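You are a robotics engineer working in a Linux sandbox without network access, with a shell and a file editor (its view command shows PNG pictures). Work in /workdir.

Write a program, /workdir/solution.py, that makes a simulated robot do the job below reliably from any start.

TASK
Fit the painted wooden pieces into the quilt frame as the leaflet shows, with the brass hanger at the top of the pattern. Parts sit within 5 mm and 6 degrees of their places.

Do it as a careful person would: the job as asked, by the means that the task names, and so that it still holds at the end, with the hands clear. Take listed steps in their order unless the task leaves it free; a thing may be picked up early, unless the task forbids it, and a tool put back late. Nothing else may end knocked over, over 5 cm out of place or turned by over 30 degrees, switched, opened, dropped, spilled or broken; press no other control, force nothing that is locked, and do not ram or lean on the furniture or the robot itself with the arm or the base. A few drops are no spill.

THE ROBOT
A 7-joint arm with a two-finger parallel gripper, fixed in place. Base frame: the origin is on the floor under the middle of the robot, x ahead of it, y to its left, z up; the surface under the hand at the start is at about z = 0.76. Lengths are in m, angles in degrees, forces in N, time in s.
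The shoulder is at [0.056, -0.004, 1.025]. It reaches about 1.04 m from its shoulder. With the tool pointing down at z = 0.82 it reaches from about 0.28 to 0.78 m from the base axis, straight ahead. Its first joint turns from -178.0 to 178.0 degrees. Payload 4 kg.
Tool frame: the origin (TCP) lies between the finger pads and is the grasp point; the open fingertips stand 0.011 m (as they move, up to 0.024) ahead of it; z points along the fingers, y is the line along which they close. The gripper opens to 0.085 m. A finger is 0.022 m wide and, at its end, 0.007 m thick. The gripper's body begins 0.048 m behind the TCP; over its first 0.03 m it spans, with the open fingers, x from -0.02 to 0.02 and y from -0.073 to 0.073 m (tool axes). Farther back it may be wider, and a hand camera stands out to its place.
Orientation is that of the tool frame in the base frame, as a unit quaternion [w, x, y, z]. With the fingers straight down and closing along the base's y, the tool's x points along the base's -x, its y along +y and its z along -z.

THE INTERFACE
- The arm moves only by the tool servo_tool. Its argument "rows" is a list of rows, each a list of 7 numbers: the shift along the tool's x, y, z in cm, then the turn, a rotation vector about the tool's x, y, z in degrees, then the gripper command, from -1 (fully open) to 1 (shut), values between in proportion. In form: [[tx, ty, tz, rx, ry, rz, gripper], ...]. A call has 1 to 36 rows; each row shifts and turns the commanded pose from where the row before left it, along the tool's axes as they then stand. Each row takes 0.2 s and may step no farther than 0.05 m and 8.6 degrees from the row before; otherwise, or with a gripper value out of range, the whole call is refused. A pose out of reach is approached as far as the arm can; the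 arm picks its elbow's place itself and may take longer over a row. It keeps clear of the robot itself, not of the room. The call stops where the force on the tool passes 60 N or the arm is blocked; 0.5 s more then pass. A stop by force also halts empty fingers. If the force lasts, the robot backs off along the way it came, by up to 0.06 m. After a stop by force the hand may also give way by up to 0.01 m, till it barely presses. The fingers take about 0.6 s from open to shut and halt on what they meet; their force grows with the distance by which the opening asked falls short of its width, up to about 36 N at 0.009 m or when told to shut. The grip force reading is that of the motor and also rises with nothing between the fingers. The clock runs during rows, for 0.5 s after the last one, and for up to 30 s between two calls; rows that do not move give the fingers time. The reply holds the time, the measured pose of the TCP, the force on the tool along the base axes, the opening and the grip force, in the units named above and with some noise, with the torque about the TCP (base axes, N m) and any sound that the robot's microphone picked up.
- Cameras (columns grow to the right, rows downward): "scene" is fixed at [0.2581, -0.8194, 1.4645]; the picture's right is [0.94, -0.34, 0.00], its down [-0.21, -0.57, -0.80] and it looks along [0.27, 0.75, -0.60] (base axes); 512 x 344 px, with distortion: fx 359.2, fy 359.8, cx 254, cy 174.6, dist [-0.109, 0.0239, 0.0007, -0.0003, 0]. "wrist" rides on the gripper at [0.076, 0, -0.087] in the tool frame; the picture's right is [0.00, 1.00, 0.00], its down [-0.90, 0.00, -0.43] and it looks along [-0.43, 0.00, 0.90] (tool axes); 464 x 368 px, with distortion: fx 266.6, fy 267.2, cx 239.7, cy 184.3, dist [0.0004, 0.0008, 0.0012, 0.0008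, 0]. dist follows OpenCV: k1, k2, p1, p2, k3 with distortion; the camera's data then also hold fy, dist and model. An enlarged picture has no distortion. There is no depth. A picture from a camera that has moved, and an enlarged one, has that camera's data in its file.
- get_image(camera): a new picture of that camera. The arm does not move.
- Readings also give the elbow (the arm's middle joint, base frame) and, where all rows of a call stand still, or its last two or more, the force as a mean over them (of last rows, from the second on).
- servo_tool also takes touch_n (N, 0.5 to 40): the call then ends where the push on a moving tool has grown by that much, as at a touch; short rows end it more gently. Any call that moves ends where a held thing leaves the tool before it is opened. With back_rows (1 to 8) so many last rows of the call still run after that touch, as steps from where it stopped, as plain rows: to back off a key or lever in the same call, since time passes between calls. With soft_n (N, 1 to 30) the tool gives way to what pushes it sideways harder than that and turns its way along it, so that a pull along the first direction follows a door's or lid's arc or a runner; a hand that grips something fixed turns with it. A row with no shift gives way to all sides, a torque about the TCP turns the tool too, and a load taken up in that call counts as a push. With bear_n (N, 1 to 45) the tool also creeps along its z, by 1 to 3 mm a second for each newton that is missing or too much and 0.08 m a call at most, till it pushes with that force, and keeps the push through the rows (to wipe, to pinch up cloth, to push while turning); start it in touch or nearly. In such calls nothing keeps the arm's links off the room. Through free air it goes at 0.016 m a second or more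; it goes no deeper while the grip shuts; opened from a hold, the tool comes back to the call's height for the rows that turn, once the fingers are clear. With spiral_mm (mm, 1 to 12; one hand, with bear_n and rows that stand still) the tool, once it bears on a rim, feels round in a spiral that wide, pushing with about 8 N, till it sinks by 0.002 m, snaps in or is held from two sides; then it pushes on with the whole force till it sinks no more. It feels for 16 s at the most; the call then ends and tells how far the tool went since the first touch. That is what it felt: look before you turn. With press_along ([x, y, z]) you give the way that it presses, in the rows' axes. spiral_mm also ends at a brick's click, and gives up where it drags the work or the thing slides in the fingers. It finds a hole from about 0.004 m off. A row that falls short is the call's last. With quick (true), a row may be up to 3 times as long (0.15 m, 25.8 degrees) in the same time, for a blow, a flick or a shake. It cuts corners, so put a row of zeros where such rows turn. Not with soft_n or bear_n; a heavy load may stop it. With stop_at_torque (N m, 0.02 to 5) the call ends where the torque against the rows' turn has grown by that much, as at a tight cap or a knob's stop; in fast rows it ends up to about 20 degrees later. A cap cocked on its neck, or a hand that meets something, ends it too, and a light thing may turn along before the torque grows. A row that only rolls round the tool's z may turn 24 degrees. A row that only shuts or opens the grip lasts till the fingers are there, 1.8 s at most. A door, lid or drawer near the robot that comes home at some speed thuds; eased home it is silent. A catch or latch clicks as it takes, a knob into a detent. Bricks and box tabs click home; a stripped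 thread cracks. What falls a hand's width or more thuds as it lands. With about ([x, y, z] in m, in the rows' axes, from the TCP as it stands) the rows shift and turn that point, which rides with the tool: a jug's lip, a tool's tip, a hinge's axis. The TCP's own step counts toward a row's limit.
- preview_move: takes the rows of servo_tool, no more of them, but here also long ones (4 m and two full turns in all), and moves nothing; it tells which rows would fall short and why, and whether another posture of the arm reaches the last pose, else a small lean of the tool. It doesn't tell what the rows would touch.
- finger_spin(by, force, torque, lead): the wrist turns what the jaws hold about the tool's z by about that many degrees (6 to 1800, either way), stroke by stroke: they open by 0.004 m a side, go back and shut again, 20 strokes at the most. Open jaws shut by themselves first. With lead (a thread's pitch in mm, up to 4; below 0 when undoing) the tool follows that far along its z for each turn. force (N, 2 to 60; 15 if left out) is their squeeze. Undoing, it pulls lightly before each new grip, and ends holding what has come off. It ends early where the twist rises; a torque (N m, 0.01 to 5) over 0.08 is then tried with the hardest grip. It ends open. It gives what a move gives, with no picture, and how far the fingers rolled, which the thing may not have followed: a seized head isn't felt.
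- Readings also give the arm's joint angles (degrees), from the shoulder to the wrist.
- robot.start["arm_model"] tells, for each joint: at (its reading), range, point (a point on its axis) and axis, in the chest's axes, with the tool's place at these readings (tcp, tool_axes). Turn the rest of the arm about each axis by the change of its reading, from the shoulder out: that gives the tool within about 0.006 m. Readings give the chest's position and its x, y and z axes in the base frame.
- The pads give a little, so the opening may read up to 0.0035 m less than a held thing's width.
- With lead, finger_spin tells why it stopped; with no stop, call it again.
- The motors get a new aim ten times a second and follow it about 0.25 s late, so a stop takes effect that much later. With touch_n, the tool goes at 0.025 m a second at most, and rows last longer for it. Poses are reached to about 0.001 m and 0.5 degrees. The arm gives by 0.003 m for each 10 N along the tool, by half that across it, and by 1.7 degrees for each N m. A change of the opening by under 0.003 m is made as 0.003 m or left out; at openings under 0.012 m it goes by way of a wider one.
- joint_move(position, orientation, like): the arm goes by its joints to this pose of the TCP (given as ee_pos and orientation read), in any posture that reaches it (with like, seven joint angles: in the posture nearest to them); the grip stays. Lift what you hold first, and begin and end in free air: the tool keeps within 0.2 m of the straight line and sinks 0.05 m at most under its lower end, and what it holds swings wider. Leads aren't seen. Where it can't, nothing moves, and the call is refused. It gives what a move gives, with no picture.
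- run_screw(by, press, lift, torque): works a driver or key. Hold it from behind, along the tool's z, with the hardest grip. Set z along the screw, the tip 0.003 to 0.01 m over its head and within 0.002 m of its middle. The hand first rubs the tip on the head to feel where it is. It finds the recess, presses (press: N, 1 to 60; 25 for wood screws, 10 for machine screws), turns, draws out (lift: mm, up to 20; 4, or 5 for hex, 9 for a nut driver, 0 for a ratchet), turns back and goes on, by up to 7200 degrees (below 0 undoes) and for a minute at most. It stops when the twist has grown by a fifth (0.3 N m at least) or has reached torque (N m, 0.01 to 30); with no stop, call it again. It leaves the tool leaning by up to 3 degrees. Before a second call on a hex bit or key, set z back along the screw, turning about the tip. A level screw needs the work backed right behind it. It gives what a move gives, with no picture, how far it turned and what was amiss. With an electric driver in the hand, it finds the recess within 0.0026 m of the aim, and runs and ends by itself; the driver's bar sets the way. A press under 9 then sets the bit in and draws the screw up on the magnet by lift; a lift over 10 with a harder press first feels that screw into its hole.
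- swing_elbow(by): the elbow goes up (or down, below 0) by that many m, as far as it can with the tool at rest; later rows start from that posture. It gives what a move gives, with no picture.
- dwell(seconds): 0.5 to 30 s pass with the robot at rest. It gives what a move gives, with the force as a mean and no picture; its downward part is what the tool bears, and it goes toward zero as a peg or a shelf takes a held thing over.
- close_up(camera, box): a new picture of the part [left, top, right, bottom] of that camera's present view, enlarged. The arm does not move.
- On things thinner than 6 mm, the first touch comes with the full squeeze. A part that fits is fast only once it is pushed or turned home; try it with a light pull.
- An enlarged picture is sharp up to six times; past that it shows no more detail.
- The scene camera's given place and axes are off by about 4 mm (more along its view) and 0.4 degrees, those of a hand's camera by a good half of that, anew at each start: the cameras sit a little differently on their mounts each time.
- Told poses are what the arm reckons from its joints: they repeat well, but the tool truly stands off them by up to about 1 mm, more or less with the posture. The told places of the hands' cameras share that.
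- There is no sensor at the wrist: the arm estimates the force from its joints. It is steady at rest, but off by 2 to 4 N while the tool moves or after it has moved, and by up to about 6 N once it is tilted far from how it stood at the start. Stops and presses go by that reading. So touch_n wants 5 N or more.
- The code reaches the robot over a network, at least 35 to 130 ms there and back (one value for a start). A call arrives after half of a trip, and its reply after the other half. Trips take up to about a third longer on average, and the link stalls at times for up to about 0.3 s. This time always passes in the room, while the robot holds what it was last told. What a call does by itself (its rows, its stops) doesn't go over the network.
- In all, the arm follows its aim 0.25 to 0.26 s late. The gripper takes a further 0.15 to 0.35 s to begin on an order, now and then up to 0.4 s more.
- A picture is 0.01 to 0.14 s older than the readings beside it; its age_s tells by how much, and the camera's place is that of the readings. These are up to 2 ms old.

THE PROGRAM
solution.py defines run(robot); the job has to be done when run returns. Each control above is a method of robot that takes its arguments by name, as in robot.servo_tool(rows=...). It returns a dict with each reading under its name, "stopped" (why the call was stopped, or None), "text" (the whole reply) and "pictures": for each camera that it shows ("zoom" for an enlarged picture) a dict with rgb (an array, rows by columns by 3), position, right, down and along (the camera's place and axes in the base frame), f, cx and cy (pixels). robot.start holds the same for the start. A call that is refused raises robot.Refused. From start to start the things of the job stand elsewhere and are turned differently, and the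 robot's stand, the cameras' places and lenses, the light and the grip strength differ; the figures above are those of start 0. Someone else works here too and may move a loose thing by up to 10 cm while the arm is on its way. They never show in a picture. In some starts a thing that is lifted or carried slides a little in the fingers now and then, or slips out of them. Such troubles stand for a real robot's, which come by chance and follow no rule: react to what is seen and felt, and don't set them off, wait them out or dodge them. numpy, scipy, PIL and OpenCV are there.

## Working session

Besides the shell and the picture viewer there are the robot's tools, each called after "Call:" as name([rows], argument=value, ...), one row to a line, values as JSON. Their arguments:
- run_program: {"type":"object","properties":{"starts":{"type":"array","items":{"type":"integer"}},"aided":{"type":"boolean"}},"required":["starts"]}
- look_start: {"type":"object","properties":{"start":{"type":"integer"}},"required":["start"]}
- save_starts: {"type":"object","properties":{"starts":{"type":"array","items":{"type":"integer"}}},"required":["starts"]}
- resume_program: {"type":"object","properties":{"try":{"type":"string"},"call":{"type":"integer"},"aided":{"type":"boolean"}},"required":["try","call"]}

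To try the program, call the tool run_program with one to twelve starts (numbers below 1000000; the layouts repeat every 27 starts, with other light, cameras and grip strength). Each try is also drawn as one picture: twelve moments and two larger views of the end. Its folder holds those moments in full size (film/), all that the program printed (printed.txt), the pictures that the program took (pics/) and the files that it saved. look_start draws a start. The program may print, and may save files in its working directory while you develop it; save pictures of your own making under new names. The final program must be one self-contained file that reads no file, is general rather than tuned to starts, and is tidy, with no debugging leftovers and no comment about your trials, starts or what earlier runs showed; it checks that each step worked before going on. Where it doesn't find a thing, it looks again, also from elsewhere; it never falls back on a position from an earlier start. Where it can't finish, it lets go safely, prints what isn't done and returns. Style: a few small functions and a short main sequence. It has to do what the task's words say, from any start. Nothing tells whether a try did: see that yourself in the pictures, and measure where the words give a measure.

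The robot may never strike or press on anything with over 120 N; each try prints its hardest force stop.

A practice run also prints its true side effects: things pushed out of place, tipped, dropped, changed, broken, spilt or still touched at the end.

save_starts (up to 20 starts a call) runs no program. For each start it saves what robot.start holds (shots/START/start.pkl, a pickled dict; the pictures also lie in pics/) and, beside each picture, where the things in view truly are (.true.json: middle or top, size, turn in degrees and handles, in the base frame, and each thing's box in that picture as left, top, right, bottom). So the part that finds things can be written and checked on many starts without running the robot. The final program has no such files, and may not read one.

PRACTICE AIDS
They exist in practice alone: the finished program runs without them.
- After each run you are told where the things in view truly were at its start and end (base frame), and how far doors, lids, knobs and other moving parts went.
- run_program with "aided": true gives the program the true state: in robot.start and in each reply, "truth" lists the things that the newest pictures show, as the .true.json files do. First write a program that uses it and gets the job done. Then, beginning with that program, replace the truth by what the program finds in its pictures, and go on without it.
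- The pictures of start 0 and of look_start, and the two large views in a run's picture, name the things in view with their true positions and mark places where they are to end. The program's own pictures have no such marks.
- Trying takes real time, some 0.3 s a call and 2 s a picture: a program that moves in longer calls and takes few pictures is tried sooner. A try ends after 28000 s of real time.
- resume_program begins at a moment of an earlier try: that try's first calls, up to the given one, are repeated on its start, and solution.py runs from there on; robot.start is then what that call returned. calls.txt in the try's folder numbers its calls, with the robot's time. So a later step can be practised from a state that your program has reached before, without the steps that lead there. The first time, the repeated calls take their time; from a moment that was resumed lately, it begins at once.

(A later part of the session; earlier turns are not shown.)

```bash
cd /workdir && cat build.sh && wc -l src/*.py dev/*.py && cat src/1_model.py src/2_vision.py
```

```text
#!/bin/sh
cd /workdir
cat src/*.py > solution.py
[ "$1" = dev ] && cat dev/trace.py >> solution.py
python3 -m py_compile solution.py && wc -l solution.py
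  201 src/1_model.py
  181 src/2_vision.py
  221 src/3_find.py
   80 src/4_scene.py
  120 src/5_arm.py
  222 src/6_plan.py
  255 src/7_act.py
   53 src/8_main.py
   31 dev/b0.py
    9 dev/data.py
   26 dev/exp.py
   17 dev/lib.py
   29 dev/mini.py
    7 dev/t_board.py
   31 dev/t_find.py
   22 dev/t_frame.py
   16 dev/t_gap.py
   28 dev/t_near.py
   29 dev/t_obst.py
   16 dev/t_obst2.py
   13 dev/t_obst3.py
   39 dev/t_plan.py
   12 dev/t_why.py
   71 dev/trace.py
 1729 total
"""Fit the painted wooden pieces into the quilt frame, step by step as the leaflet shows.

Board, frame and pieces are boxes whose edges are fitted to pictures from the hand's camera.
A piece that lies on its side, askew or far off is first laid flat on the board. From there it
goes into the frame one end first and is slid outward against its neighbour.
"""
import itertools
from collections import namedtuple

import cv2
import numpy as np
from scipy.spatial.transform import Rotation

# ---------------------------------------------------------------- geometry

UP = np.array([0.0, 0.0, 1.0])
DOWN = np.diag([1.0, -1.0, -1.0])
SIGNS = np.array(list(itertools.product((-1, 1), repeat=3)), float)
Box = namedtuple("Box", "pose half")


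def turn(axis, degrees):
    """Rotation about a unit vector, or about the axis named 'x', 'y' or 'z'."""
    axis = np.eye(3)["xyz".index(axis)] if isinstance(axis, str) else np.asarray(axis, float)
    return rotation_from(axis * np.radians(degrees))


def rotation_from(vector):
    return cv2.Rodrigues(np.asarray(vector, float))[0]


def rotation_vector(rotation):
    return Rotation.from_matrix(rotation).as_rotvec()


def swing(first, second):
    """Rotation vector of the shortest turn from one unit vector to another."""
    axis = np.cross(first, second)
    return unit(axis) * np.arctan2(np.linalg.norm(axis), first @ second)


def unit(vector):
    return vector / (np.linalg.norm(vector) + 1e-12)


def heading(vector):
    return np.degrees(np.arctan2(vector[1], vector[0]))


def wrap(degrees):
    return (degrees + 180) % 360 - 180


def pose(position=(0, 0, 0), rotation=np.eye(3)):
    result = np.eye(4)
    result[:3, :3], result[:3, 3] = rotation, position
    return result


def inverse(p):
    return pose(-p[:3, :3].T @ p[:3, 3], p[:3, :3].T)


def shifted(p, shift):
    return pose(p[:3, 3] + shift, p[:3, :3])


def backed(p, length):
    return shifted(p, -length * p[:3, 2])


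def turned_about(point, rotation):
    return pose(point - rotation @ point, rotation)


def apply(p, points):
    return np.asarray(points, float) @ p[:3, :3].T + p[:3, 3]


def distance(first, second):
    """Metres and degrees between two poses."""
    change = inverse(first) @ second
    return np.linalg.norm(change[:3, 3]), np.degrees(np.linalg.norm(rotation_vector(change[:3, :3])))


def corners(box):
    return apply(box.pose, SIGNS * box.half)


def underside(box):
    return box.pose[2, 3] - abs(box.pose[2, :3]) @ box.half


def span(base, xs, ys, zs):
    """The box that covers these ranges of the axes of the pose `base`."""
    ranges = np.array([xs, ys, zs], float)
    return Box(base @ pose(ranges.mean(1)), abs(ranges[:, 1] - ranges[:, 0]) / 2)


def moved(p, boxes):
    return [Box(p @ box.pose, box.half) for box in boxes]


def gaps(first, second, far=0.04):
    """Clearance, up to `far`, between each box of one list and each of another; below 0 in overlap."""
    (pa, ha), (pb, hb) = (map(np.array, zip(*boxes)) for boxes in (first, second))
    apart = pa[:, None, :3, 3] - pb[None, :, :3, 3]
    outside = np.maximum(abs(np.einsum("abi,bij->abj", apart, pb[:, :3, :3])) - hb, 0)
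    a, b = np.nonzero(np.linalg.norm(outside, axis=-1) < np.linalg.norm(ha, axis=1)[:, None] + far)
    ra, rb = pa[a, :3, :3], pb[b, :3, :3]
    crossed = np.cross(ra.swapaxes(1, 2)[:, :, None], rb.swapaxes(1, 2)[:, None]).reshape(-1, 9, 3)
    length = np.linalg.norm(crossed, axis=-1, keepdims=True)
    crossed = np.where(length > 1e-3, crossed / (length + 1e-12), UP)
    axes = np.concatenate([ra.swapaxes(1, 2), rb.swapaxes(1, 2), crossed], 1)
    free = abs(axes @ apart[a, b, :, None]) - abs(axes @ ra) @ ha[a, :, None] - abs(axes @ rb) @ hb[b, :, None]
    result = np.full(apart.shape[:2], far)
    result[a, b] = np.minimum(free.max((1, 2)), far)
    return result


# ---------------------------------------------------------------- the job and the hand

CELL, PLAY, CHAMFER = 0.026, 0.0003, 0.0012
DESK_Z, BOARD_Z, FLOOR_Z, RIM_Z = 0.760, 0.772, 0.789, 0.795
BOARD_HALF = np.array([0.15, 0.385, 0.006])
FRAME_HALF, TRAY_HALF = 0.111, 0.0912
PAD_HALF, WIDEST = 0.011, 0.085

# The leaflet's steps: colour, length in cells, height, middle in cells (toward the hanger,
# to the left) and the side of the frame that the piece is laid against.
TOP, LEFT, BOTTOM, RIGHT, MIDDLE = (1, 0), (0, 1), (-1, 0), (0, -1), (0, 0)
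LEAFLET = [
    ("long brown strip", "brown", 7, 0.014, (0, 3), LEFT),
    ("short brown strip", "brown", 6, 0.014, (-3, -0.5), BOTTOM),
    ("long cream strip", "cream", 6, 0.014, (0.5, -3), RIGHT),
    ("short cream strip", "cream", 5, 0.014, (3, 0), TOP),
    ("long blue strip", "blue", 5, 0.021, (0, 2), LEFT),
    ("short blue strip", "blue", 4, 0.021, (-2, -0.5), BOTTOM),
    ("long orange strip", "orange", 4, 0.021, (0.5, -2), RIGHT),
    ("short orange strip", "orange", 3, 0.021, (2, 0), TOP),
    ("long teal strip", "teal", 3, 0.031, (0, 1), LEFT),
    ("short teal strip", "teal", 2, 0.031, (-1, -0.5), BOTTOM),
    ("long yellow strip", "yellow", 2, 0.031, (0.5, -1), RIGHT),
    ("short yellow strip", "yellow", 1, 0.031, (1, 0), TOP),
    ("red center block", "red", 1, 0.040, (0, 0), MIDDLE),
]


class Piece:
    """A wooden piece: x runs along it, and z is its height as it lies in the frame."""

    def __init__(self, name, colour, cells, height, middle, side):
        self.name, self.colour = name, colour
        self.half = np.array([cells * CELL - PLAY, CELL - PLAY, height]) / 2
        self.outward = np.array([*side, 0.0])
        middle = np.array([*middle, 0]) * CELL
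        ring = 3 - round(middle @ self.outward / CELL)
        snug = TRAY_HALF - (2 * ring + 1) * self.half[1] - middle @ self.outward
        self.place = pose(middle + snug * self.outward + UP * height / 2, turn("z", heading(side) - 90))
        self.pose, self.matches, self.seated = None, [], False

    @property
    def box(self):
        return Box(self.pose, self.half)

    def symmetries(self):
        """The turns that leave the upright piece as it is."""
        step = 90 if self.half[0] == self.half[1] else 180
        return [pose(rotation=turn("z", a) @ turn("x", b)) for a in range(0, 360, step) for b in (0, 180)]


def frame_boxes(frame):
    """Base and rails; the frame's pose is the middle of its floor, with x toward the hanger."""
    out, rail, up = (-FRAME_HALF, FRAME_HALF), (TRAY_HALF, FRAME_HALF), (0, RIM_Z - FLOOR_Z)
    rails = [span(frame @ pose(rotation=turn("z", a)), rail, out, up) for a in (0, 90, 180, 270)]
    return [span(frame, out, out, (BOARD_Z - FLOOR_Z, 0))] + rails


def tip_ahead(opening):
    """How far the fingertips stand ahead of the TCP: they swing on 57 mm links."""
    return 0.0242 - 0.057 + np.sqrt(0.057 ** 2 - (opening / 2 - 0.0055) ** 2)


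def hand_boxes(opening):
    """The hand's bulk in tool axes: pads, fingers and links in pairs, then body, camera and wrist."""
    tip, y = tip_ahead(opening), opening / 2
    joint, knuckle = y + 0.031, y / 4 + 0.063
    finger = [((-PAD_HALF, PAD_HALF), (y, y + 0.0075), (tip - 0.040, tip)),
              ((-0.008, 0.008), (y, y + 0.0135), (tip - 0.040, tip - 0.004)),
              ((-0.014, 0.014), (y, joint), (tip - 0.058, tip - 0.038)),
              ((-0.020, 0.020), (y, (joint + knuckle) / 2), (-0.075, tip - 0.058))]
    body = [((-0.020, 0.020), (-knuckle, knuckle), (-0.095, min(tip - 0.078, -0.048))),
            ((-0.040, 0.040), (-0.040, 0.040), (-0.130, -0.075)),
            ((-0.066, 0.000), (-0.020, 0.020), (-0.135, -0.080)),
            ((0.060, 0.105), (-0.020, 0.020), (-0.135, -0.078)),
            ((0.000, 0.090), (-0.050, 0.050), (-0.200, -0.130)),
            ((-0.048, 0.048), (-0.048, 0.048), (-0.360, -0.130))]
    boxes = [span(np.eye(4), xs, side * np.array(ys), zs) for xs, ys, zs in finger for side in (1, -1)]
    return boxes + [span(np.eye(4), *ranges) for ranges in body]


# ---------------------------------------------------------------- pictures

# Hue in degrees and saturation of each paint, as the ranges in which it is fully believed.
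PAINT = {"brown": ((12, 27), (0.30, 0.58)), "cream": ((-60, 300), (0.0, 0.26)),
         "blue": ((215, 232), (0.40, 0.95)), "orange": ((17, 36), (0.52, 1.0)),
         "teal": ((168, 194), (0.42, 1.0)), "yellow": ((40, 61), (0.45, 1.0)),
         "red": ((-8, 10), (0.50, 1.0))}
Edges = namedtuple("Edges", "points along face1 face2 chamfer weight line")


def window(values, low, high, soft):
    return np.clip(1 + np.minimum(values - low, high - values) / soft, 0, 1)


def sample(image, pixels):
    flat = np.ascontiguousarray(pixels, np.float32).reshape(-1, 2)
    rows = np.resize(flat, (len(flat) // 1024 + 1, 1024, 2))
    values = cv2.remap(image, rows, None, cv2.INTER_LINEAR)
    return values.reshape(-1, *image.shape[2:])[:len(flat)].reshape(pixels.shape[:-1] + image.shape[2:])


class View:
    """A picture with its camera, its edge strengths and the part that the hand leaves free."""

    def __init__(self, picture, hand=(), mount=np.eye(4), balance=np.ones(3)):
        self.rgb, self.balance = picture["rgb"], balance
        axes = np.array([picture["right"], picture["down"], picture["along"]]).T
        self.told = pose(picture["position"], Rotation.from_matrix(axes).as_matrix())
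        self.camera = self.told @ mount
        self.focal = np.array([picture["f"], picture.get("fy", picture["f"])])
        self.middle = np.array([picture["cx"], picture["cy"]])
        self.dist = picture.get("dist", np.zeros(5))
        lab = cv2.cvtColor(cv2.GaussianBlur(self.rgb.astype(np.float32) / 255, (0, 0), 0.6), cv2.COLOR_RGB2Lab)
        gx, gy = (cv2.Scharr(lab, -1, *d, scale=1 / 32) for d in ((1, 0), (0, 1)))
        self.tensor = np.dstack([(gx * gx).sum(2), (gx * gy).sum(2), (gy * gy).sum(2)])
        self.free = np.zeros(self.rgb.shape[:2], np.float32)
        self.free[3:-3, 3:-3] = 1
        for box in hand[:8]:
            outline = cv2.convexHull(self.project(corners(box)).round().astype(np.int32))
            cv2.fillConvexPoly(self.free, outline, 0)
        if hand:
            self.free[-16:] = 0
        self.free = cv2.erode(self.free, np.ones((7, 7)))
        self.paints = {}

    def project(self, points):
        local = (points - self.camera[:3, 3]) @ self.camera[:3, :3]
        x, y = np.moveaxis(local[..., :2] / np.maximum(local[..., 2:], 0.005), -1, 0)
        k1, k2, p1, p2, k3 = self.dist
        r2 = np.minimum(x * x + y * y, 1.5)
        gain = 1 + r2 * (k1 + r2 * (k2 + r2 * k3)) + 2 * (p1 * np.clip(y, -2, 2) + p2 * np.clip(x, -2, 2))
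        return np.stack([x * gain + p2 * r2, y * gain + p1 * r2], -1) * self.focal + self.middle

    def sees(self, points):
        return sample(self.free, self.project(points))

    def paint(self, colour):
        """Two maps: whether a pixel may be of this paint, and how strongly it stands out as such."""
        if colour not in self.paints:
            rgb = cv2.GaussianBlur(self.rgb.astype(np.float32) / 255, (0, 0), 0.8)
            hue, sat, value = cv2.split(cv2.cvtColor((rgb / self.balance).astype(np.float32), cv2.COLOR_RGB2HSV))
            hues, sats = PAINT[colour]
            may = window((hue + 60) % 360 - 60, *hues, 7) * window(sat, *sats, 0.14)
            may *= window(value, 0.12, 0.62 if colour == "brown" else 2, 0.15)
            strength = {"brown": np.clip(2.2 * (0.85 - value), 0, 1), "cream": np.clip(2 * value - 0.9, 0, 1),
                        "orange": 2 * sat * value - 0.3}.get(colour, 1)
            self.paints[colour] = np.dstack([may, may * strength]).astype(np.float32)
        return self.paints[colour]


def hidden(points, eye, boxes):
    """Which points lie behind one of the boxes, seen from the eye."""
    result = np.zeros(points.shape[:-1], bool)
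    for box in boxes:
        start = (eye - box.pose[:3, 3]) @ box.pose[:3, :3]
        rays = (points - eye) @ box.pose[:3, :3] + 1e-12
        a, b = (-box.half - start) / rays, (box.half - start) / rays
        enter, leave = np.minimum(a, b).max(-1), np.maximum(a, b).min(-1)
        result |= (enter < leave - 0.002) & (enter < 0.99) & (leave > 0)
    return result


def box_edges(half, chamfer=CHAMFER, spacing=0.012):
    rows = []
    for line, (a, sb, sc) in enumerate(itertools.product(range(3), (-1, 1), (-1, 1))):
        along, face1, face2 = np.roll(np.eye(3), -a, 0) * [[1], [sb], [sc]]
        count = max(4, int(2 * half[a] / spacing))
        for t in np.linspace(-1, 1, count) * (1 - 1.2 / count):
            rows.append(((t * along + face1 + face2) * half, along, face1, face2, chamfer, (4 / count) ** 0.4, line))
    return Edges(*map(np.array, zip(*rows)))


def frame_edges():
    """The rails' outer and inner rims, and the foot of their inner walls."""
    rows = []
    for side in range(4):
        out, along, _ = turn("z", 90 * side).T
        rim = UP * (RIM_Z - FLOOR_Z)
        for t in np.linspace(-0.95, 0.95, 30):
            rows += [((out + t * along) * FRAME_HALF + rim, along, UP, out, 0.001, 1, 3 * side),
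                     ((out + t * along) * TRAY_HALF + rim, along, UP, -out, 0.001, 1, 3 * side + 1),
                     ((out + t * along) * TRAY_HALF, along, -UP, -out, 0, 1, 3 * side + 2)]
    return Edges(*map(np.array, zip(*rows)))


def match_edges(view, edges, poses, reach, colour=None, blockers=(), crease=0.4):
    """Search the picture for each visible edge point of a model, at each of several poses.

    Gives per point: the pose and point it belongs to, its place, its pixel shift per metre
    across the edge, the offset found in pixels, how clear the edge is, and its weight."""
    eye, axes = view.camera[:3, 3], view.camera[:3, :3]
    rotations = poses[:, :3, :3].swapaxes(1, 2)
    to_eye = np.einsum("hij,hj->hi", rotations, eye - poses[:, :3, 3])[:, None] - edges.points
    facing1, facing2 = (to_eye * edges.face1).sum(-1), (to_eye * edges.face2).sum(-1)
    front1, front2 = facing1 > 0, facing2 > 0
    on_face1 = np.where(front1 & front2, 0.5, front1 == (facing1 + facing2 < 0))[..., None]
    points = edges.points - edges.chamfer[:, None] * (on_face1 * edges.face2 + (1 - on_face1) * edges.face1)
    points = points @ rotations + poses[:, None, :3, 3]
    weight = np.where(front1 & front2, crease, 1.0 * (front1 | front2)) * edges.weight
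    h, n = np.nonzero(weight)
    keep = (view.sees(points[h, n]) > 0.99) & ~hidden(points[h, n], eye, blockers)
    h, n = h[keep], n[keep]
    points, outline = points[h, n], front1[h, n] != front2[h, n]

    pixels = view.project(points)
    local = (points - eye) @ axes
    tangent = view.project(points + 0.001 * np.einsum("ni,nij->nj", edges.along[n], rotations[h])) - pixels
    length = np.linalg.norm(tangent, axis=1, keepdims=True) + 1e-9
    tangent /= length
    normal = tangent[:, ::-1] * [1, -1]
    slope = np.c_[normal, -(normal * local[:, :2]).sum(1) / local[:, 2]] @ axes.T * view.focal[0] / local[:, 2:]
    away = np.einsum("ni,nij->nj", (edges.face1 + edges.face2)[n], rotations[h])
    flip = np.where((slope * away).sum(1, keepdims=True) < 0, -1, 1)
    normal, slope = normal * flip, slope * flip

    steps = np.arange(-reach - 1, reach + 2)
    spots = pixels[:, None] + steps[:, None] * normal[:, None]
    tensor = sum(sample(view.tensor, spots + t * tangent[:, None]) for t in (-1.5, 1.5)) / 2
    across = (tensor * np.c_[normal[:, 0] ** 2, 2 * normal.prod(1), normal[:, 1] ** 2][:, None]).sum(-1)
    strength = np.sqrt(abs(across)) - 0.6 * np.sqrt(abs(tensor[..., 0] + tensor[..., 2] - across))
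    before, at, after = strength[:, :-2], strength[:, 1:-1], strength[:, 2:]
    clear = np.maximum(at, 0) ** 2 / (at ** 2 + 2.0 ** 2) * ((at >= before) & (at >= after))
    if colour:
        inside, outside = (sample(view.paint(colour), spots[:, 1:-1] + t * normal[:, None]) for t in (-2, 2.5))
        leaves = np.clip(0.6 + 2 * (inside[..., 1] - outside[..., 1]), 0.5, 1)
        clear *= (0.2 + 0.8 * inside[..., 0]) * np.where(outline[:, None], leaves, outside[..., 0])
    best = np.argmax(clear * np.exp(-0.5 * (steps[1:-1] / reach) ** 2), 1)
    before, at, after, clear = (x[np.arange(len(best)), best] for x in (before, at, after, clear))
    offset = steps[best + 1] + np.clip(0.5 * (after - before) / (2 * at - before - after + 1e-6), -0.5, 0.5)
    upright = np.minimum(1, length[:, 0] * local[:, 2] / (0.0005 * view.focal[0]))
    return h, n, points, slope, offset, clear, weight[h, n] * upright


def fit(views, edges, poses, freedom, reaches, axes=np.eye(3), **matching):
    """Slide each pose onto the edges in the views. `freedom` is how far it may shift (m) and
    turn (rad) in the given axes. Gives the poses and their scores, from 0 to 1."""
    start, poses = np.array(poses), np.array(poses)
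    count, basis = len(poses), np.kron(np.eye(2), axes)
    prior = basis @ (np.eye(6) / np.broadcast_to(freedom, (count, 6))[:, None] ** 2) @ basis.T
    for step, reach in enumerate(reaches):
        found = [match_edges(view, edges, poses, reach, **matching) for view in views]
        h, n, points, slope, offset, clear, weight = map(np.concatenate, zip(*found))
        if step == len(reaches) - 1:
            break
        rows = np.c_[slope, np.cross(points - poses[h, :3, 3], slope)]
        moved = np.c_[poses[:, :3, 3] - start[:, :3, 3],
                      rotation_vector(poses[:, :3, :3] @ start[:, :3, :3].swapaxes(1, 2))]
        change = np.zeros((count, 6))
        for scale in (reach, 0.3 * reach):
            w = weight * clear / (1 + ((offset - (rows * change[h]).sum(1)) / scale) ** 2) / scale
            terms = (rows * w[:, None])[:, :, None] * np.c_[rows, offset][:, None]
            sums = np.stack([np.bincount(h, t, count) for t in terms.reshape(-1, 42).T], 1).reshape(count, 6, 7)
            change = np.linalg.solve(sums[..., :6] + prior, sums[..., 6:] - prior @ moved[..., None])[..., 0]
        poses[:, :3, 3] += change[:, :3]
        poses[:, :3, :3] = Rotation.from_rotvec(change[:, 3:]).as_matrix() @ poses[:, :3, :3]
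    slots, support = h * 12 + edges.line[n], weight * clear * np.exp(-0.5 * (offset / 0.8) ** 2)
    seen, met = (np.bincount(slots, w, count * 12).reshape(count, 12) for w in (weight, support))
    missing = ((seen - met / 0.3) / (seen + 1.5)).max(1).clip(0, 1)
    return poses, met.sum(1) / (seen.sum(1) + 4) * (1 - 0.5 * missing)
```

```bash
cd /workdir && cat src/3_find.py src/4_scene.py src/5_arm.py
```

```text
# ---------------------------------------------------------------- finding things

FLAT = (0.03, 0.03, 1e-5, 1e-5, 1e-5, 0.5)
FREE = (0.03, 0.03, 0.01, 0.3, 0.3, 0.5)
FACES_UP = (np.eye(3), turn("x", 90), turn("y", 90))
BOARD_GREY = np.array([0.97, 1.01, 1.02])
LEAFLET_HALF = np.array([0.163, 0.21, 0.002])
LEAFLET_STAND = pose([0.273, 0.118, 0.1205], turn("y", -54))


def ground_grid(base, xs, ys, step, z):
    x, y = np.meshgrid(np.arange(*xs, step), np.arange(*ys, step), indexing="ij")
    points = apply(base, np.dstack([x, y, 0 * x]))
    points[..., 2] = z
    return points


def best_matches(picture, step, template, reach, angles, count):
    """Cells and angles at which template(x, y), a map of weights, fits a plan view best."""
    x, y = np.meshgrid(*[np.arange(-int(reach / step), int(reach / step) + 1) * step] * 2, indexing="ij")
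    scores = []
    for a in np.radians(angles):
        weights = template(x * np.cos(a) + y * np.sin(a), y * np.cos(a) - x * np.sin(a))
        scores.append(cv2.filter2D(picture, -1, weights.astype(np.float32), borderType=cv2.BORDER_CONSTANT))
    best, angle, matches = np.max(scores, 0), np.argmax(scores, 0), []
    for _ in range(count):
        cell = np.unravel_index(best.argmax(), best.shape)
        matches.append((best[cell], cell, angles[angle[cell]]))
        cv2.circle(best, (int(cell[1]), int(cell[0])), int(0.022 / step), -1e9, -1)
    return matches


def wood_map(views, points):
    """Plan view: 1 on wood, -1 on grey and 0 where nothing was seen."""
    total, seen = 0, 1e-3
    for view in views:
        red, _, blue = np.moveaxis(sample(view.rgb, view.project(points)) / view.balance, -1, 0)
        total += view.sees(points) * np.clip(((red - blue) / (red + blue + 10) - 0.17) / 0.07, -1, 1)
        seen += view.sees(points)
    return (total / seen).astype(np.float32)


def spot_board(view):
    """Rough pose of the board: grey on wood, with the frame on its left half and x to the back."""
    def template(x, y):
        on = (abs(x) < BOARD_HALF[0]) & (abs(y) < BOARD_HALF[1])
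        around = (abs(x) < BOARD_HALF[0] + 0.04) & (abs(y) < BOARD_HALF[1] + 0.04)
        frame = (abs(x) < FRAME_HALF) & (abs(y - BOARD_HALF[1] / 2 + 0.02) < FRAME_HALF)
        return np.where(on, 2 * frame - 1, 1.5 * around)

    points = ground_grid(np.eye(4), (-0.2, 1.2), (-1.1, 1.1), 0.005, BOARD_Z)
    wood = wood_map([view], points)
    patches = cv2.morphologyEx(np.uint8(wood > 0), cv2.MORPH_OPEN, np.ones((3, 3)))
    outline = max(cv2.findContours(patches, cv2.RETR_EXTERNAL, cv2.CHAIN_APPROX_SIMPLE)[0], key=cv2.contourArea)
    wood *= cv2.fillConvexPoly(np.zeros_like(wood), cv2.convexHull(outline), 1)
    (_, cell, angle), = best_matches(wood, 0.005, template, 0.47, np.arange(-100, 101, 2), 1)
    return pose(points[cell], turn("z", angle))


def fit_board(views, board):
    edges = box_edges(BOARD_HALF, 0)
    edges = Edges(*(x[edges.points[:, 2] > 0.005] for x in edges))
    top = pose(-UP * BOARD_HALF[2])
    starts = [board @ pose((x, y, 0)) @ top for x in (-0.012, 0, 0.012) for y in (-0.012, 0, 0.012)]
    poses, scores = fit(views, edges, starts, FLAT, (12, 8, 5, 3, 2, 2))
    return poses[scores.argmax()] @ inverse(top)


def white_balance(views, board):
    """The camera's colour cast, from the grey of the board."""
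    points = ground_grid(board, (-0.13, 0.13), (-0.36, 0.03), 0.006, BOARD_Z)
    colours = np.vstack([sample(view.rgb, view.project(points))[view.sees(points) > 0.99] for view in views])
    colours = (colours + 1.0) / (colours + 1.0).mean(1, keepdims=True)
    return np.median(colours[np.ptp(colours, axis=1) < 0.45], 0) / BOARD_GREY


def fit_leaflet(views, board):
    starts = [board @ pose((x, y, 0)) @ LEAFLET_STAND for x in (-0.012, 0, 0.012) for y in (-0.015, 0, 0.015)]
    poses, scores = fit(views, box_edges(LEAFLET_HALF, 0), starts, FLAT, (10, 6, 4, 3, 2), crease=0)
    return poses[scores.argmax()]


def spot_frame(views, board):
    """The frame, a wooden square on the board, turned so that x points to its hanger."""
    def template(x, y):
        size = np.maximum(abs(x), abs(y))
        return np.where(size < FRAME_HALF, 1, -2 * (size < FRAME_HALF + 0.02))

    points = ground_grid(board, (-0.16, 0.16), (-0.4, 0.4), 0.004, RIM_Z)
    (_, cell, angle), = best_matches(wood_map(views, points), 0.004, template, 0.19, np.arange(0, 90, 3), 1)
    frame = pose([*points[cell][:2], FLOOR_Z], board[:3, :3] @ turn("z", angle))
    starts = [frame @ pose((x, y, 0)) for x in (-0.008, 0, 0.008) for y in (-0.008, 0, 0.008)]
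    poses, scores = fit(views, frame_edges(), starts, FLAT, (8, 5, 3, 2, 2), crease=0)
    turned = [poses[scores.argmax()] @ pose(rotation=turn("z", a)) for a in (0, 90, 180, 270)]
    return max(turned, key=lambda f: brass_beyond(views, f)), scores.max()


def calibrate(views, frame):
    """Where the hand's camera truly sits, from views of the frame taken all around it."""
    edges, found = frame_edges(), np.zeros(11)
    prior = np.diag(1 / np.array([1, 1, 1] + [0.001] * 3 + [0.0015] * 3 + [0.5, 0.5]) ** 2)
    for reach in (8, 6, 4, 3, 2, 2, 2):
        mount = pose(found[3:6], Rotation.from_rotvec(found[6:9]).as_matrix())
        fitted = pose(frame[:3, 3] + [*found[:2], 0], turn("z", np.degrees(found[2])) @ frame[:3, :3])
        normal, wish = prior.copy(), -prior @ found
        for view in views:
            view.camera = view.told @ mount
            eye, axes = view.camera[:3, 3], view.camera[:3, :3]
            _, n, points, slope, offset, clear, weight = match_edges(view, edges, fitted[None], reach, crease=0)
            blur = np.eye(2)[np.minimum(edges.line[n] % 3, 1)]
            rows = np.c_[slope[:, :2], np.cross(points - fitted[:3, 3], slope)[:, 2],
                         -slope @ axes, -np.cross(points - eye, slope) @ axes, blur]
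            offset = offset - blur @ found[9:]
            w = weight * clear / (1 + (offset / (0.3 * reach)) ** 2)
            normal += rows.T @ (rows * w[:, None])
            wish += rows.T @ (w * offset)
        found += np.linalg.solve(normal, wish)
    return mount


def brass_beyond(views, frame):
    """How much of a brass loop shows outside the rail that the frame's x points to."""
    points = ground_grid(frame, (FRAME_HALF + 0.003, FRAME_HALF + 0.036), (-0.026, 0.026), 0.001, FLOOR_Z - 0.008)
    brass, seen = 0, 1
    for view in views:
        rgb = (sample(view.rgb, view.project(points)) / view.balance / 255).astype(np.float32)
        hue, sat, _ = cv2.split(cv2.cvtColor(rgb, cv2.COLOR_RGB2HSV))
        brass += (view.sees(points) * window(hue, 35, 60, 4) * window(sat, 0.35, 1, 0.1)).sum()
        seen += view.sees(points).sum()
    return brass / seen


def spot_piece(views, piece, points, step, count):
    """Places in a plan view, with headings, where the piece's paint stands out in its shape."""
    def template(x, y):
        outside = np.maximum(abs(x) - piece.half[0], abs(y) - piece.half[1])
        inner, ring = outside < 0, (outside > 0.003) & (outside < 0.014)
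        return inner / inner.sum() - ring / ring.sum()

    seen = [view.sees(points) for view in views]
    paint = sum(s * sample(v.paint(piece.colour)[..., 1], v.project(points)) for s, v in zip(seen, views))
    paint = paint / (sum(seen) + 0.01)
    matches = best_matches(paint, step, template, piece.half[0] + 0.025, np.arange(0, 180, 7.5), count)
    base = heading(points[1, 0] - points[0, 0])
    return [(points[cell], base + angle) for score, cell, angle in matches if score > 0.06]


def resting(half, position, rotation, support):
    return pose([*position[:2], support + abs(rotation[2]) @ half], rotation)


def levelled(rotation):
    """The nearest rotation with a face down, and how many degrees away it is."""
    axis = abs(rotation[2]).argmax()
    normal = rotation[:, axis] * np.sign(rotation[2, axis])
    tilt = swing(normal, UP)
    return rotation_from(tilt) @ rotation, np.degrees(np.linalg.norm(tilt))


def guesses(piece, position, yaw, support):
    """Ways in which the piece may lie about a place: on any face, or leaning."""
    stubby = piece.half[0] < 0.03
    leans = [np.eye(3)] + [turn("x", a) for a in (-30, 30)]
    leans += [turn("y", s * np.degrees(0.007 / max(piece.half[0], 0.02))) for s in (-1, 1)]
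    yaws = yaw + (np.arange(0, 180, 22.5) if stubby else np.array([-4, 4]))
    return [resting(piece.half, position, turn("z", a) @ lean @ face, support)
            for a in yaws for lean in leans for face in FACES_UP[:3 if stubby else 2]]


def fit_piece(views, piece, starts, scene):
    """The best pose near the starts that keeps out of other things, and its score."""
    edges, solids = box_edges(piece.half), scene.solids(piece)
    poses, scores = fit(views, edges, starts, FREE, (9, 6, 4, 3, 2), colour=piece.colour)
    poses = poses[np.argsort(-scores)[:8]]
    flat = [resting(piece.half, p[:3, 3], levelled(p[:3, :3])[0], scene.support(p[:3, 3])) for p in poses]
    near = [b for b, gap in zip(solids, gaps([Box(p, piece.half) for p in poses], solids).min(0)) if gap < 0.03]
    poses, scores = fit(views, edges, [*flat, *poses], [FLAT] * len(flat) + [FREE] * len(poses),
                           (4, 3, 2, 2, 2), colour=piece.colour, blockers=near)
    overlap = -gaps([Box(p, piece.half) for p in poses], solids).min(1)
    scores *= np.repeat([1, 0.92], len(flat)) * window(overlap, -1, 0.002, 0.01)
    return poses[scores.argmax()], scores.max()


def refit_piece(views, piece, scene):
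    """Fit the piece about its last known pose, however it may have come to lie there."""
    middle = piece.pose[:3, 3]
    length = piece.pose[:3, 0] if abs(piece.pose[2, 0]) < 0.7 else piece.pose[:3, 1]
    return fit_piece(views, piece, [piece.pose] + guesses(piece, middle, heading(length), scene.support(middle, piece)),
                     scene)


def search_piece(views, piece, scene, area):
    """Poses at which the piece may lie in an area, a grid of points 3 mm apart; the best first."""
    found = []
    for position, yaw in spot_piece(views, piece, area, 0.003, 5):
        seeing = [view for view in views if view.sees(position[None])[0] > 0.5]
        if seeing and gaps([Box(pose(position), np.zeros(3))], scene.fixtures()).min() > 0:
            starts = guesses(piece, position, yaw, scene.support(position, piece))
            found.append(fit_piece(seeing, piece, starts, scene))
    return sorted(found, key=lambda f: -f[1])


def fit_frame(views, scene, load=()):
    """The frame's pose near its last known one, and its score."""
    starts = [scene.frame @ pose((x, y, 0)) for x in (0, -0.003, 0.003) for y in (0, -0.003, 0.003)]
    blockers = [p.box for p in scene.pieces if p.seated] + list(load)
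    poses, scores = fit(views, frame_edges(), starts, FLAT, (5, 3, 2, 2, 2), crease=0, blockers=blockers)
    return poses[scores.argmax()], scores.max()


def fit_held(view, piece, tool, held):
    """How the piece sits in the fingers; it can only have slid and turned between the pads."""
    pads = UP * tip_ahead(CELL)
    starts = [tool @ pose((x, 0, z)) @ turned_about(pads, turn("y", a)) @ held
              for x in (0, -0.006, 0.006) for z in (0, 0.004) for a in (0, -8, 8)]
    poses, scores = fit([view], box_edges(piece.half, spacing=0.005), starts, (0.01, 0.0005, 0.01, 0.005, 0.2, 0.005),
                        (8, 5, 3, 2, 2), axes=tool[:3, :3], colour=piece.colour)
    scores[0] *= 1.1
    return inverse(tool) @ poses[scores.argmax()], scores.max()


# ---------------------------------------------------------------- the desk

# The things beside the board that the hand keeps clear of: their turn, and their ranges of
# x, y and z from the middle of the board's top.
DESK_THINGS = [
    (0, (0.165, 0.215), (-0.272, -0.118), (-0.012, 0.003)),    # coin sorter: foot,
    (0, (0.150, 0.180), (-0.202, -0.188), (-0.012, 0.008)),    # knob,
    (0, (0.178, 0.215), (-0.250, -0.140), (-0.012, 0.085)),    # tubes,
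    (0, (0.205, 0.310), (-0.274, -0.116), (-0.012, 0.085)),    # body,
    (0, (0.190, 0.310), (-0.274, -0.116), (0.085, 0.170)),     # hopper
    (0, (0.225, 0.265), (-0.332, -0.270), (0.035, 0.105)),     # and crank
    (0, (0.170, 0.390), (-0.700, -0.430), (-0.012, 0.094)),    # pile of papers
    (8, (0.089, 0.295), (-0.690, -0.417), (0.093, 0.103)),     # and the magazine on top
    (0, (0.123, 0.355), (0.450, 0.620), (-0.012, 0.003)),      # stapler: plate
    (0, (0.270, 0.360), (0.470, 0.580), (-0.012, 0.050)),      # and arm
]


def grown(boxes, margin):
    return [Box(box.pose, box.half + margin) for box in boxes]


class Scene:
    """What is known of the desk: board, frame, pieces, leaflet and the things around them."""

    def __init__(self, board):
        self.board, self.frame = board, None
        self.leaflet = board @ LEAFLET_STAND
        self.pieces = [Piece(*row) for row in LEAFLET]

    def ground(self):
        desk = span(np.eye(4), (-2, 2), (-2, 2), (0, DESK_Z))
        return [desk, Box(shifted(self.board, -UP * BOARD_HALF[2]), BOARD_HALF)]

    def fixtures(self):
        things = [span(self.board @ pose(rotation=turn("z", a)), *ranges) for a, *ranges in DESK_THINGS]
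        return things + [Box(self.leaflet @ pose(-UP * 0.06), LEAFLET_HALF + UP * 0.06)]

    def quilt(self, without=None):
        if self.frame is None:
            return []
        return frame_boxes(self.frame) + [p.box for p in self.pieces if p.seated and p is not without]

    def loose(self, without=None):
        return [p for p in self.pieces if p.pose is not None and not p.seated and p is not without]

    def solids(self, without=None):
        return self.ground() + self.fixtures() + self.quilt(without) + [p.box for p in self.loose(without)]

    def obstacles(self, without=None, margin=0.005, loose=True):
        """The solids, each grown by the room that the hand leaves it."""
        others = [p.box for p in self.loose(without) if loose]
        return (grown(self.ground(), 0.0015) + grown(self.fixtures(), margin)
                + grown(self.quilt(without), 0.0005) + grown(others, 0.002))

    def support(self, point, without=None):
        """Height of the surface that something at this point would lie on."""
        column = [Box(pose([*point[:2], 1]), np.array([0, 0, 1]))]
        boxes = self.ground() + self.quilt(without)
        return max(corners(box)[:, 2].max() for box, gap in zip(boxes, gaps(column, boxes)[0]) if gap <= 0)

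    def move_frame(self, frame):
        for piece in self.pieces:
            if piece.seated:
                piece.pose = frame @ piece.place
        self.frame = frame

    def wall(self, piece, point):
        """Height of what stands at a point of the frame when it is this piece's turn."""
        for other in self.pieces[:self.pieces.index(piece)]:
            if (abs(apply(inverse(other.place), point)) < other.half + 0.002)[:2].all():
                return 2 * other.half[2]
        return RIM_Z - FLOOR_Z if abs(point[:2]).max() > TRAY_HALF else 0

    def standing_out(self, piece):
        """How far the piece stands out over its neighbours at the sides."""
        sides = apply(piece.place, [[0, -CELL, 0], [0, CELL, 0]])
        return 2 * piece.half[2] - max(self.wall(piece, side) for side in sides)


# ---------------------------------------------------------------- the arm

UPPER_ARM, FOREARM, WRIST_TO_TCP = 0.4208, 0.3143, 0.3095
LONGEST_REACH = 0.727


class Trouble(Exception):
    """A step went otherwise than planned."""


def pointing(direction, lean=np.zeros(3)):
    """Fingers down with the camera toward a heading, then leant by a rotation vector."""
    return rotation_from(lean) @ turn("z", direction) @ DOWN


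class Arm:
    """Moves the tool along straight lines, and keeps count of the pose that it was told to take."""

    def __init__(self, robot):
        self.robot, self.reply = robot, robot.start
        self.aim, self.grip, self.load = self.tool, -1.0, None
        self.mount, self.balance = np.eye(4), np.ones(3)
        points = np.array(robot.start["arm_model"]["point"])
        self.shoulder = np.array(robot.start["chest position"]) + [*points[0, :2], points[1, 2]]

    @property
    def tool(self):
        w, x, y, z = self.reply["orientation"]
        return pose(self.reply["ee_pos"], Rotation.from_quat([x, y, z, w]).as_matrix())

    @property
    def opening(self):
        return self.reply["gripper_width"]

    def wrist(self, tool):
        return tool[:3, 3] - WRIST_TO_TCP * tool[:3, 2] - self.shoulder

    def attitude(self, tool):
        """The tool's lean, its heading, and that heading's twist away from the arm's own."""
        lean = swing(-UP, tool[:3, 2])
        outward = heading(self.wrist(tool))
        twist = wrap(heading(rotation_from(-lean) @ tool[:3, 0]) - outward)
        return lean, outward + twist, twist

    def reaches(self, tool):
        """Whether the arm can take this pose with its elbow up and its wrist well within its ranges."""
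        wrist, fingers = self.wrist(tool), tool[:3, 2]
        length = np.linalg.norm(wrist)
        if length > LONGEST_REACH or np.hypot(*wrist[:2]) < 0.25:
            return False
        out, up = wrist / length, unit(UP - wrist * wrist[2] / length ** 2)
        slant = np.arccos((length ** 2 + FOREARM ** 2 - UPPER_ARM ** 2) / (2 * length * FOREARM))
        forearm = np.cos(slant) * out - np.sin(slant) * up
        hinge = unit(np.cross(forearm, fingers))
        roll, bend, spin = np.degrees(np.arccos(np.clip(
            [hinge @ np.cross(up, out), forearm @ fingers, -hinge @ tool[:3, 1]], -1, 1)))
        return roll < 85 and 25 < bend < 112 and spin < 145 and abs(self.attitude(tool)[2]) < 145

    def drawn_in(self, tool):
        """The pose, moved toward the robot as far as the reach requires."""
        wrist = self.wrist(tool)
        excess = np.hypot(*wrist[:2]) - np.sqrt((LONGEST_REACH - 0.002) ** 2 - wrist[2] ** 2)
        return shifted(tool, -max(excess, 0) * unit(wrist * [1, 1, 0]))

    def line(self, start, goal, step, turn_step=7.0):
        """Poses along a straight line; the hand never turns through the end of its last joint."""
        (lean0, heading0, _), (lean1, heading1, _) = self.attitude(start), self.attitude(goal)
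        degrees = abs(heading1 - heading0) + np.degrees(np.linalg.norm(lean1 - lean0))
        count = int(max(distance(start, goal)[0] / step, degrees / turn_step)) + 1
        return [pose(start[:3, 3] * (1 - t) + goal[:3, 3] * t,
                     pointing(heading0 * (1 - t) + heading1 * t, lean0 * (1 - t) + lean1 * t))
                for t in np.arange(1, count + 1) / count]

    def follow(self, poses, **guard):
        """Run through the poses, one to a row. Gives the reason if the arm stopped short."""
        for first in range(0, len(poses), 36):
            rows = []
            for target in poses[first:first + 36]:
                change, self.aim = inverse(self.aim) @ target, target
                rows.append([*map(float, change[:3, 3] * 100),
                             *map(float, np.degrees(rotation_vector(change[:3, :3]))), self.grip])
            self.reply = self.robot.servo_tool(rows=rows, **guard)
            metres, degrees = distance(self.tool, self.aim)
            if self.reply["stopped"] or metres > 0.008 or degrees > 3:
                self.aim = self.tool
                return self.reply["stopped"] or "the arm fell short of its aim"
        return None

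    def move(self, goal, step=0.035):
        """Move through free air. What is left between aim and reading corrects the count of the aim."""
        stopped = self.follow(self.line(self.aim, goal, step) + [goal])
        if stopped:
            raise Trouble(stopped)
        error = inverse(self.aim) @ self.tool
        self.aim = self.aim @ pose(error[:3, 3] / 2, rotation_from(rotation_vector(error[:3, :3]) / 2))

    def feel(self, goal, force, step=0.003):
        """Move slowly; tells whether the tool met something on its way."""
        return bool(self.follow(self.line(self.aim, goal, step, 1.5), touch_n=force))

    def open_to(self, opening):
        grip = float(np.clip(1 - 2 * opening / WIDEST, -1, 1))
        if abs(grip - self.grip) > 0.001:
            self.grip = grip
            self.follow([self.aim] * 3)

    def unwind(self):
        """Take the plain elbow-up posture, high over the near part of the desk."""
        outward = heading(self.wrist(self.tool))
        goal = pose([*(self.shoulder + turn("z", outward) @ [0.36, 0, 0])[:2], DESK_Z + 0.34], pointing(outward))
        x, y, z, w = map(float, Rotation.from_matrix(goal[:3, :3]).as_quat())
        self.reply = self.robot.joint_move(position=goal[:3, 3].tolist(), orientation=[w, x, y, z],
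                                           like=[float(outward), 5, 0, 85, 0, 90, 0])
        self.aim = self.tool

    def view(self):
        picture = self.robot.get_image(camera="wrist")["pictures"]["wrist"]
        return View(picture, moved(self.tool, hand_boxes(self.opening)), self.mount, self.balance)
```

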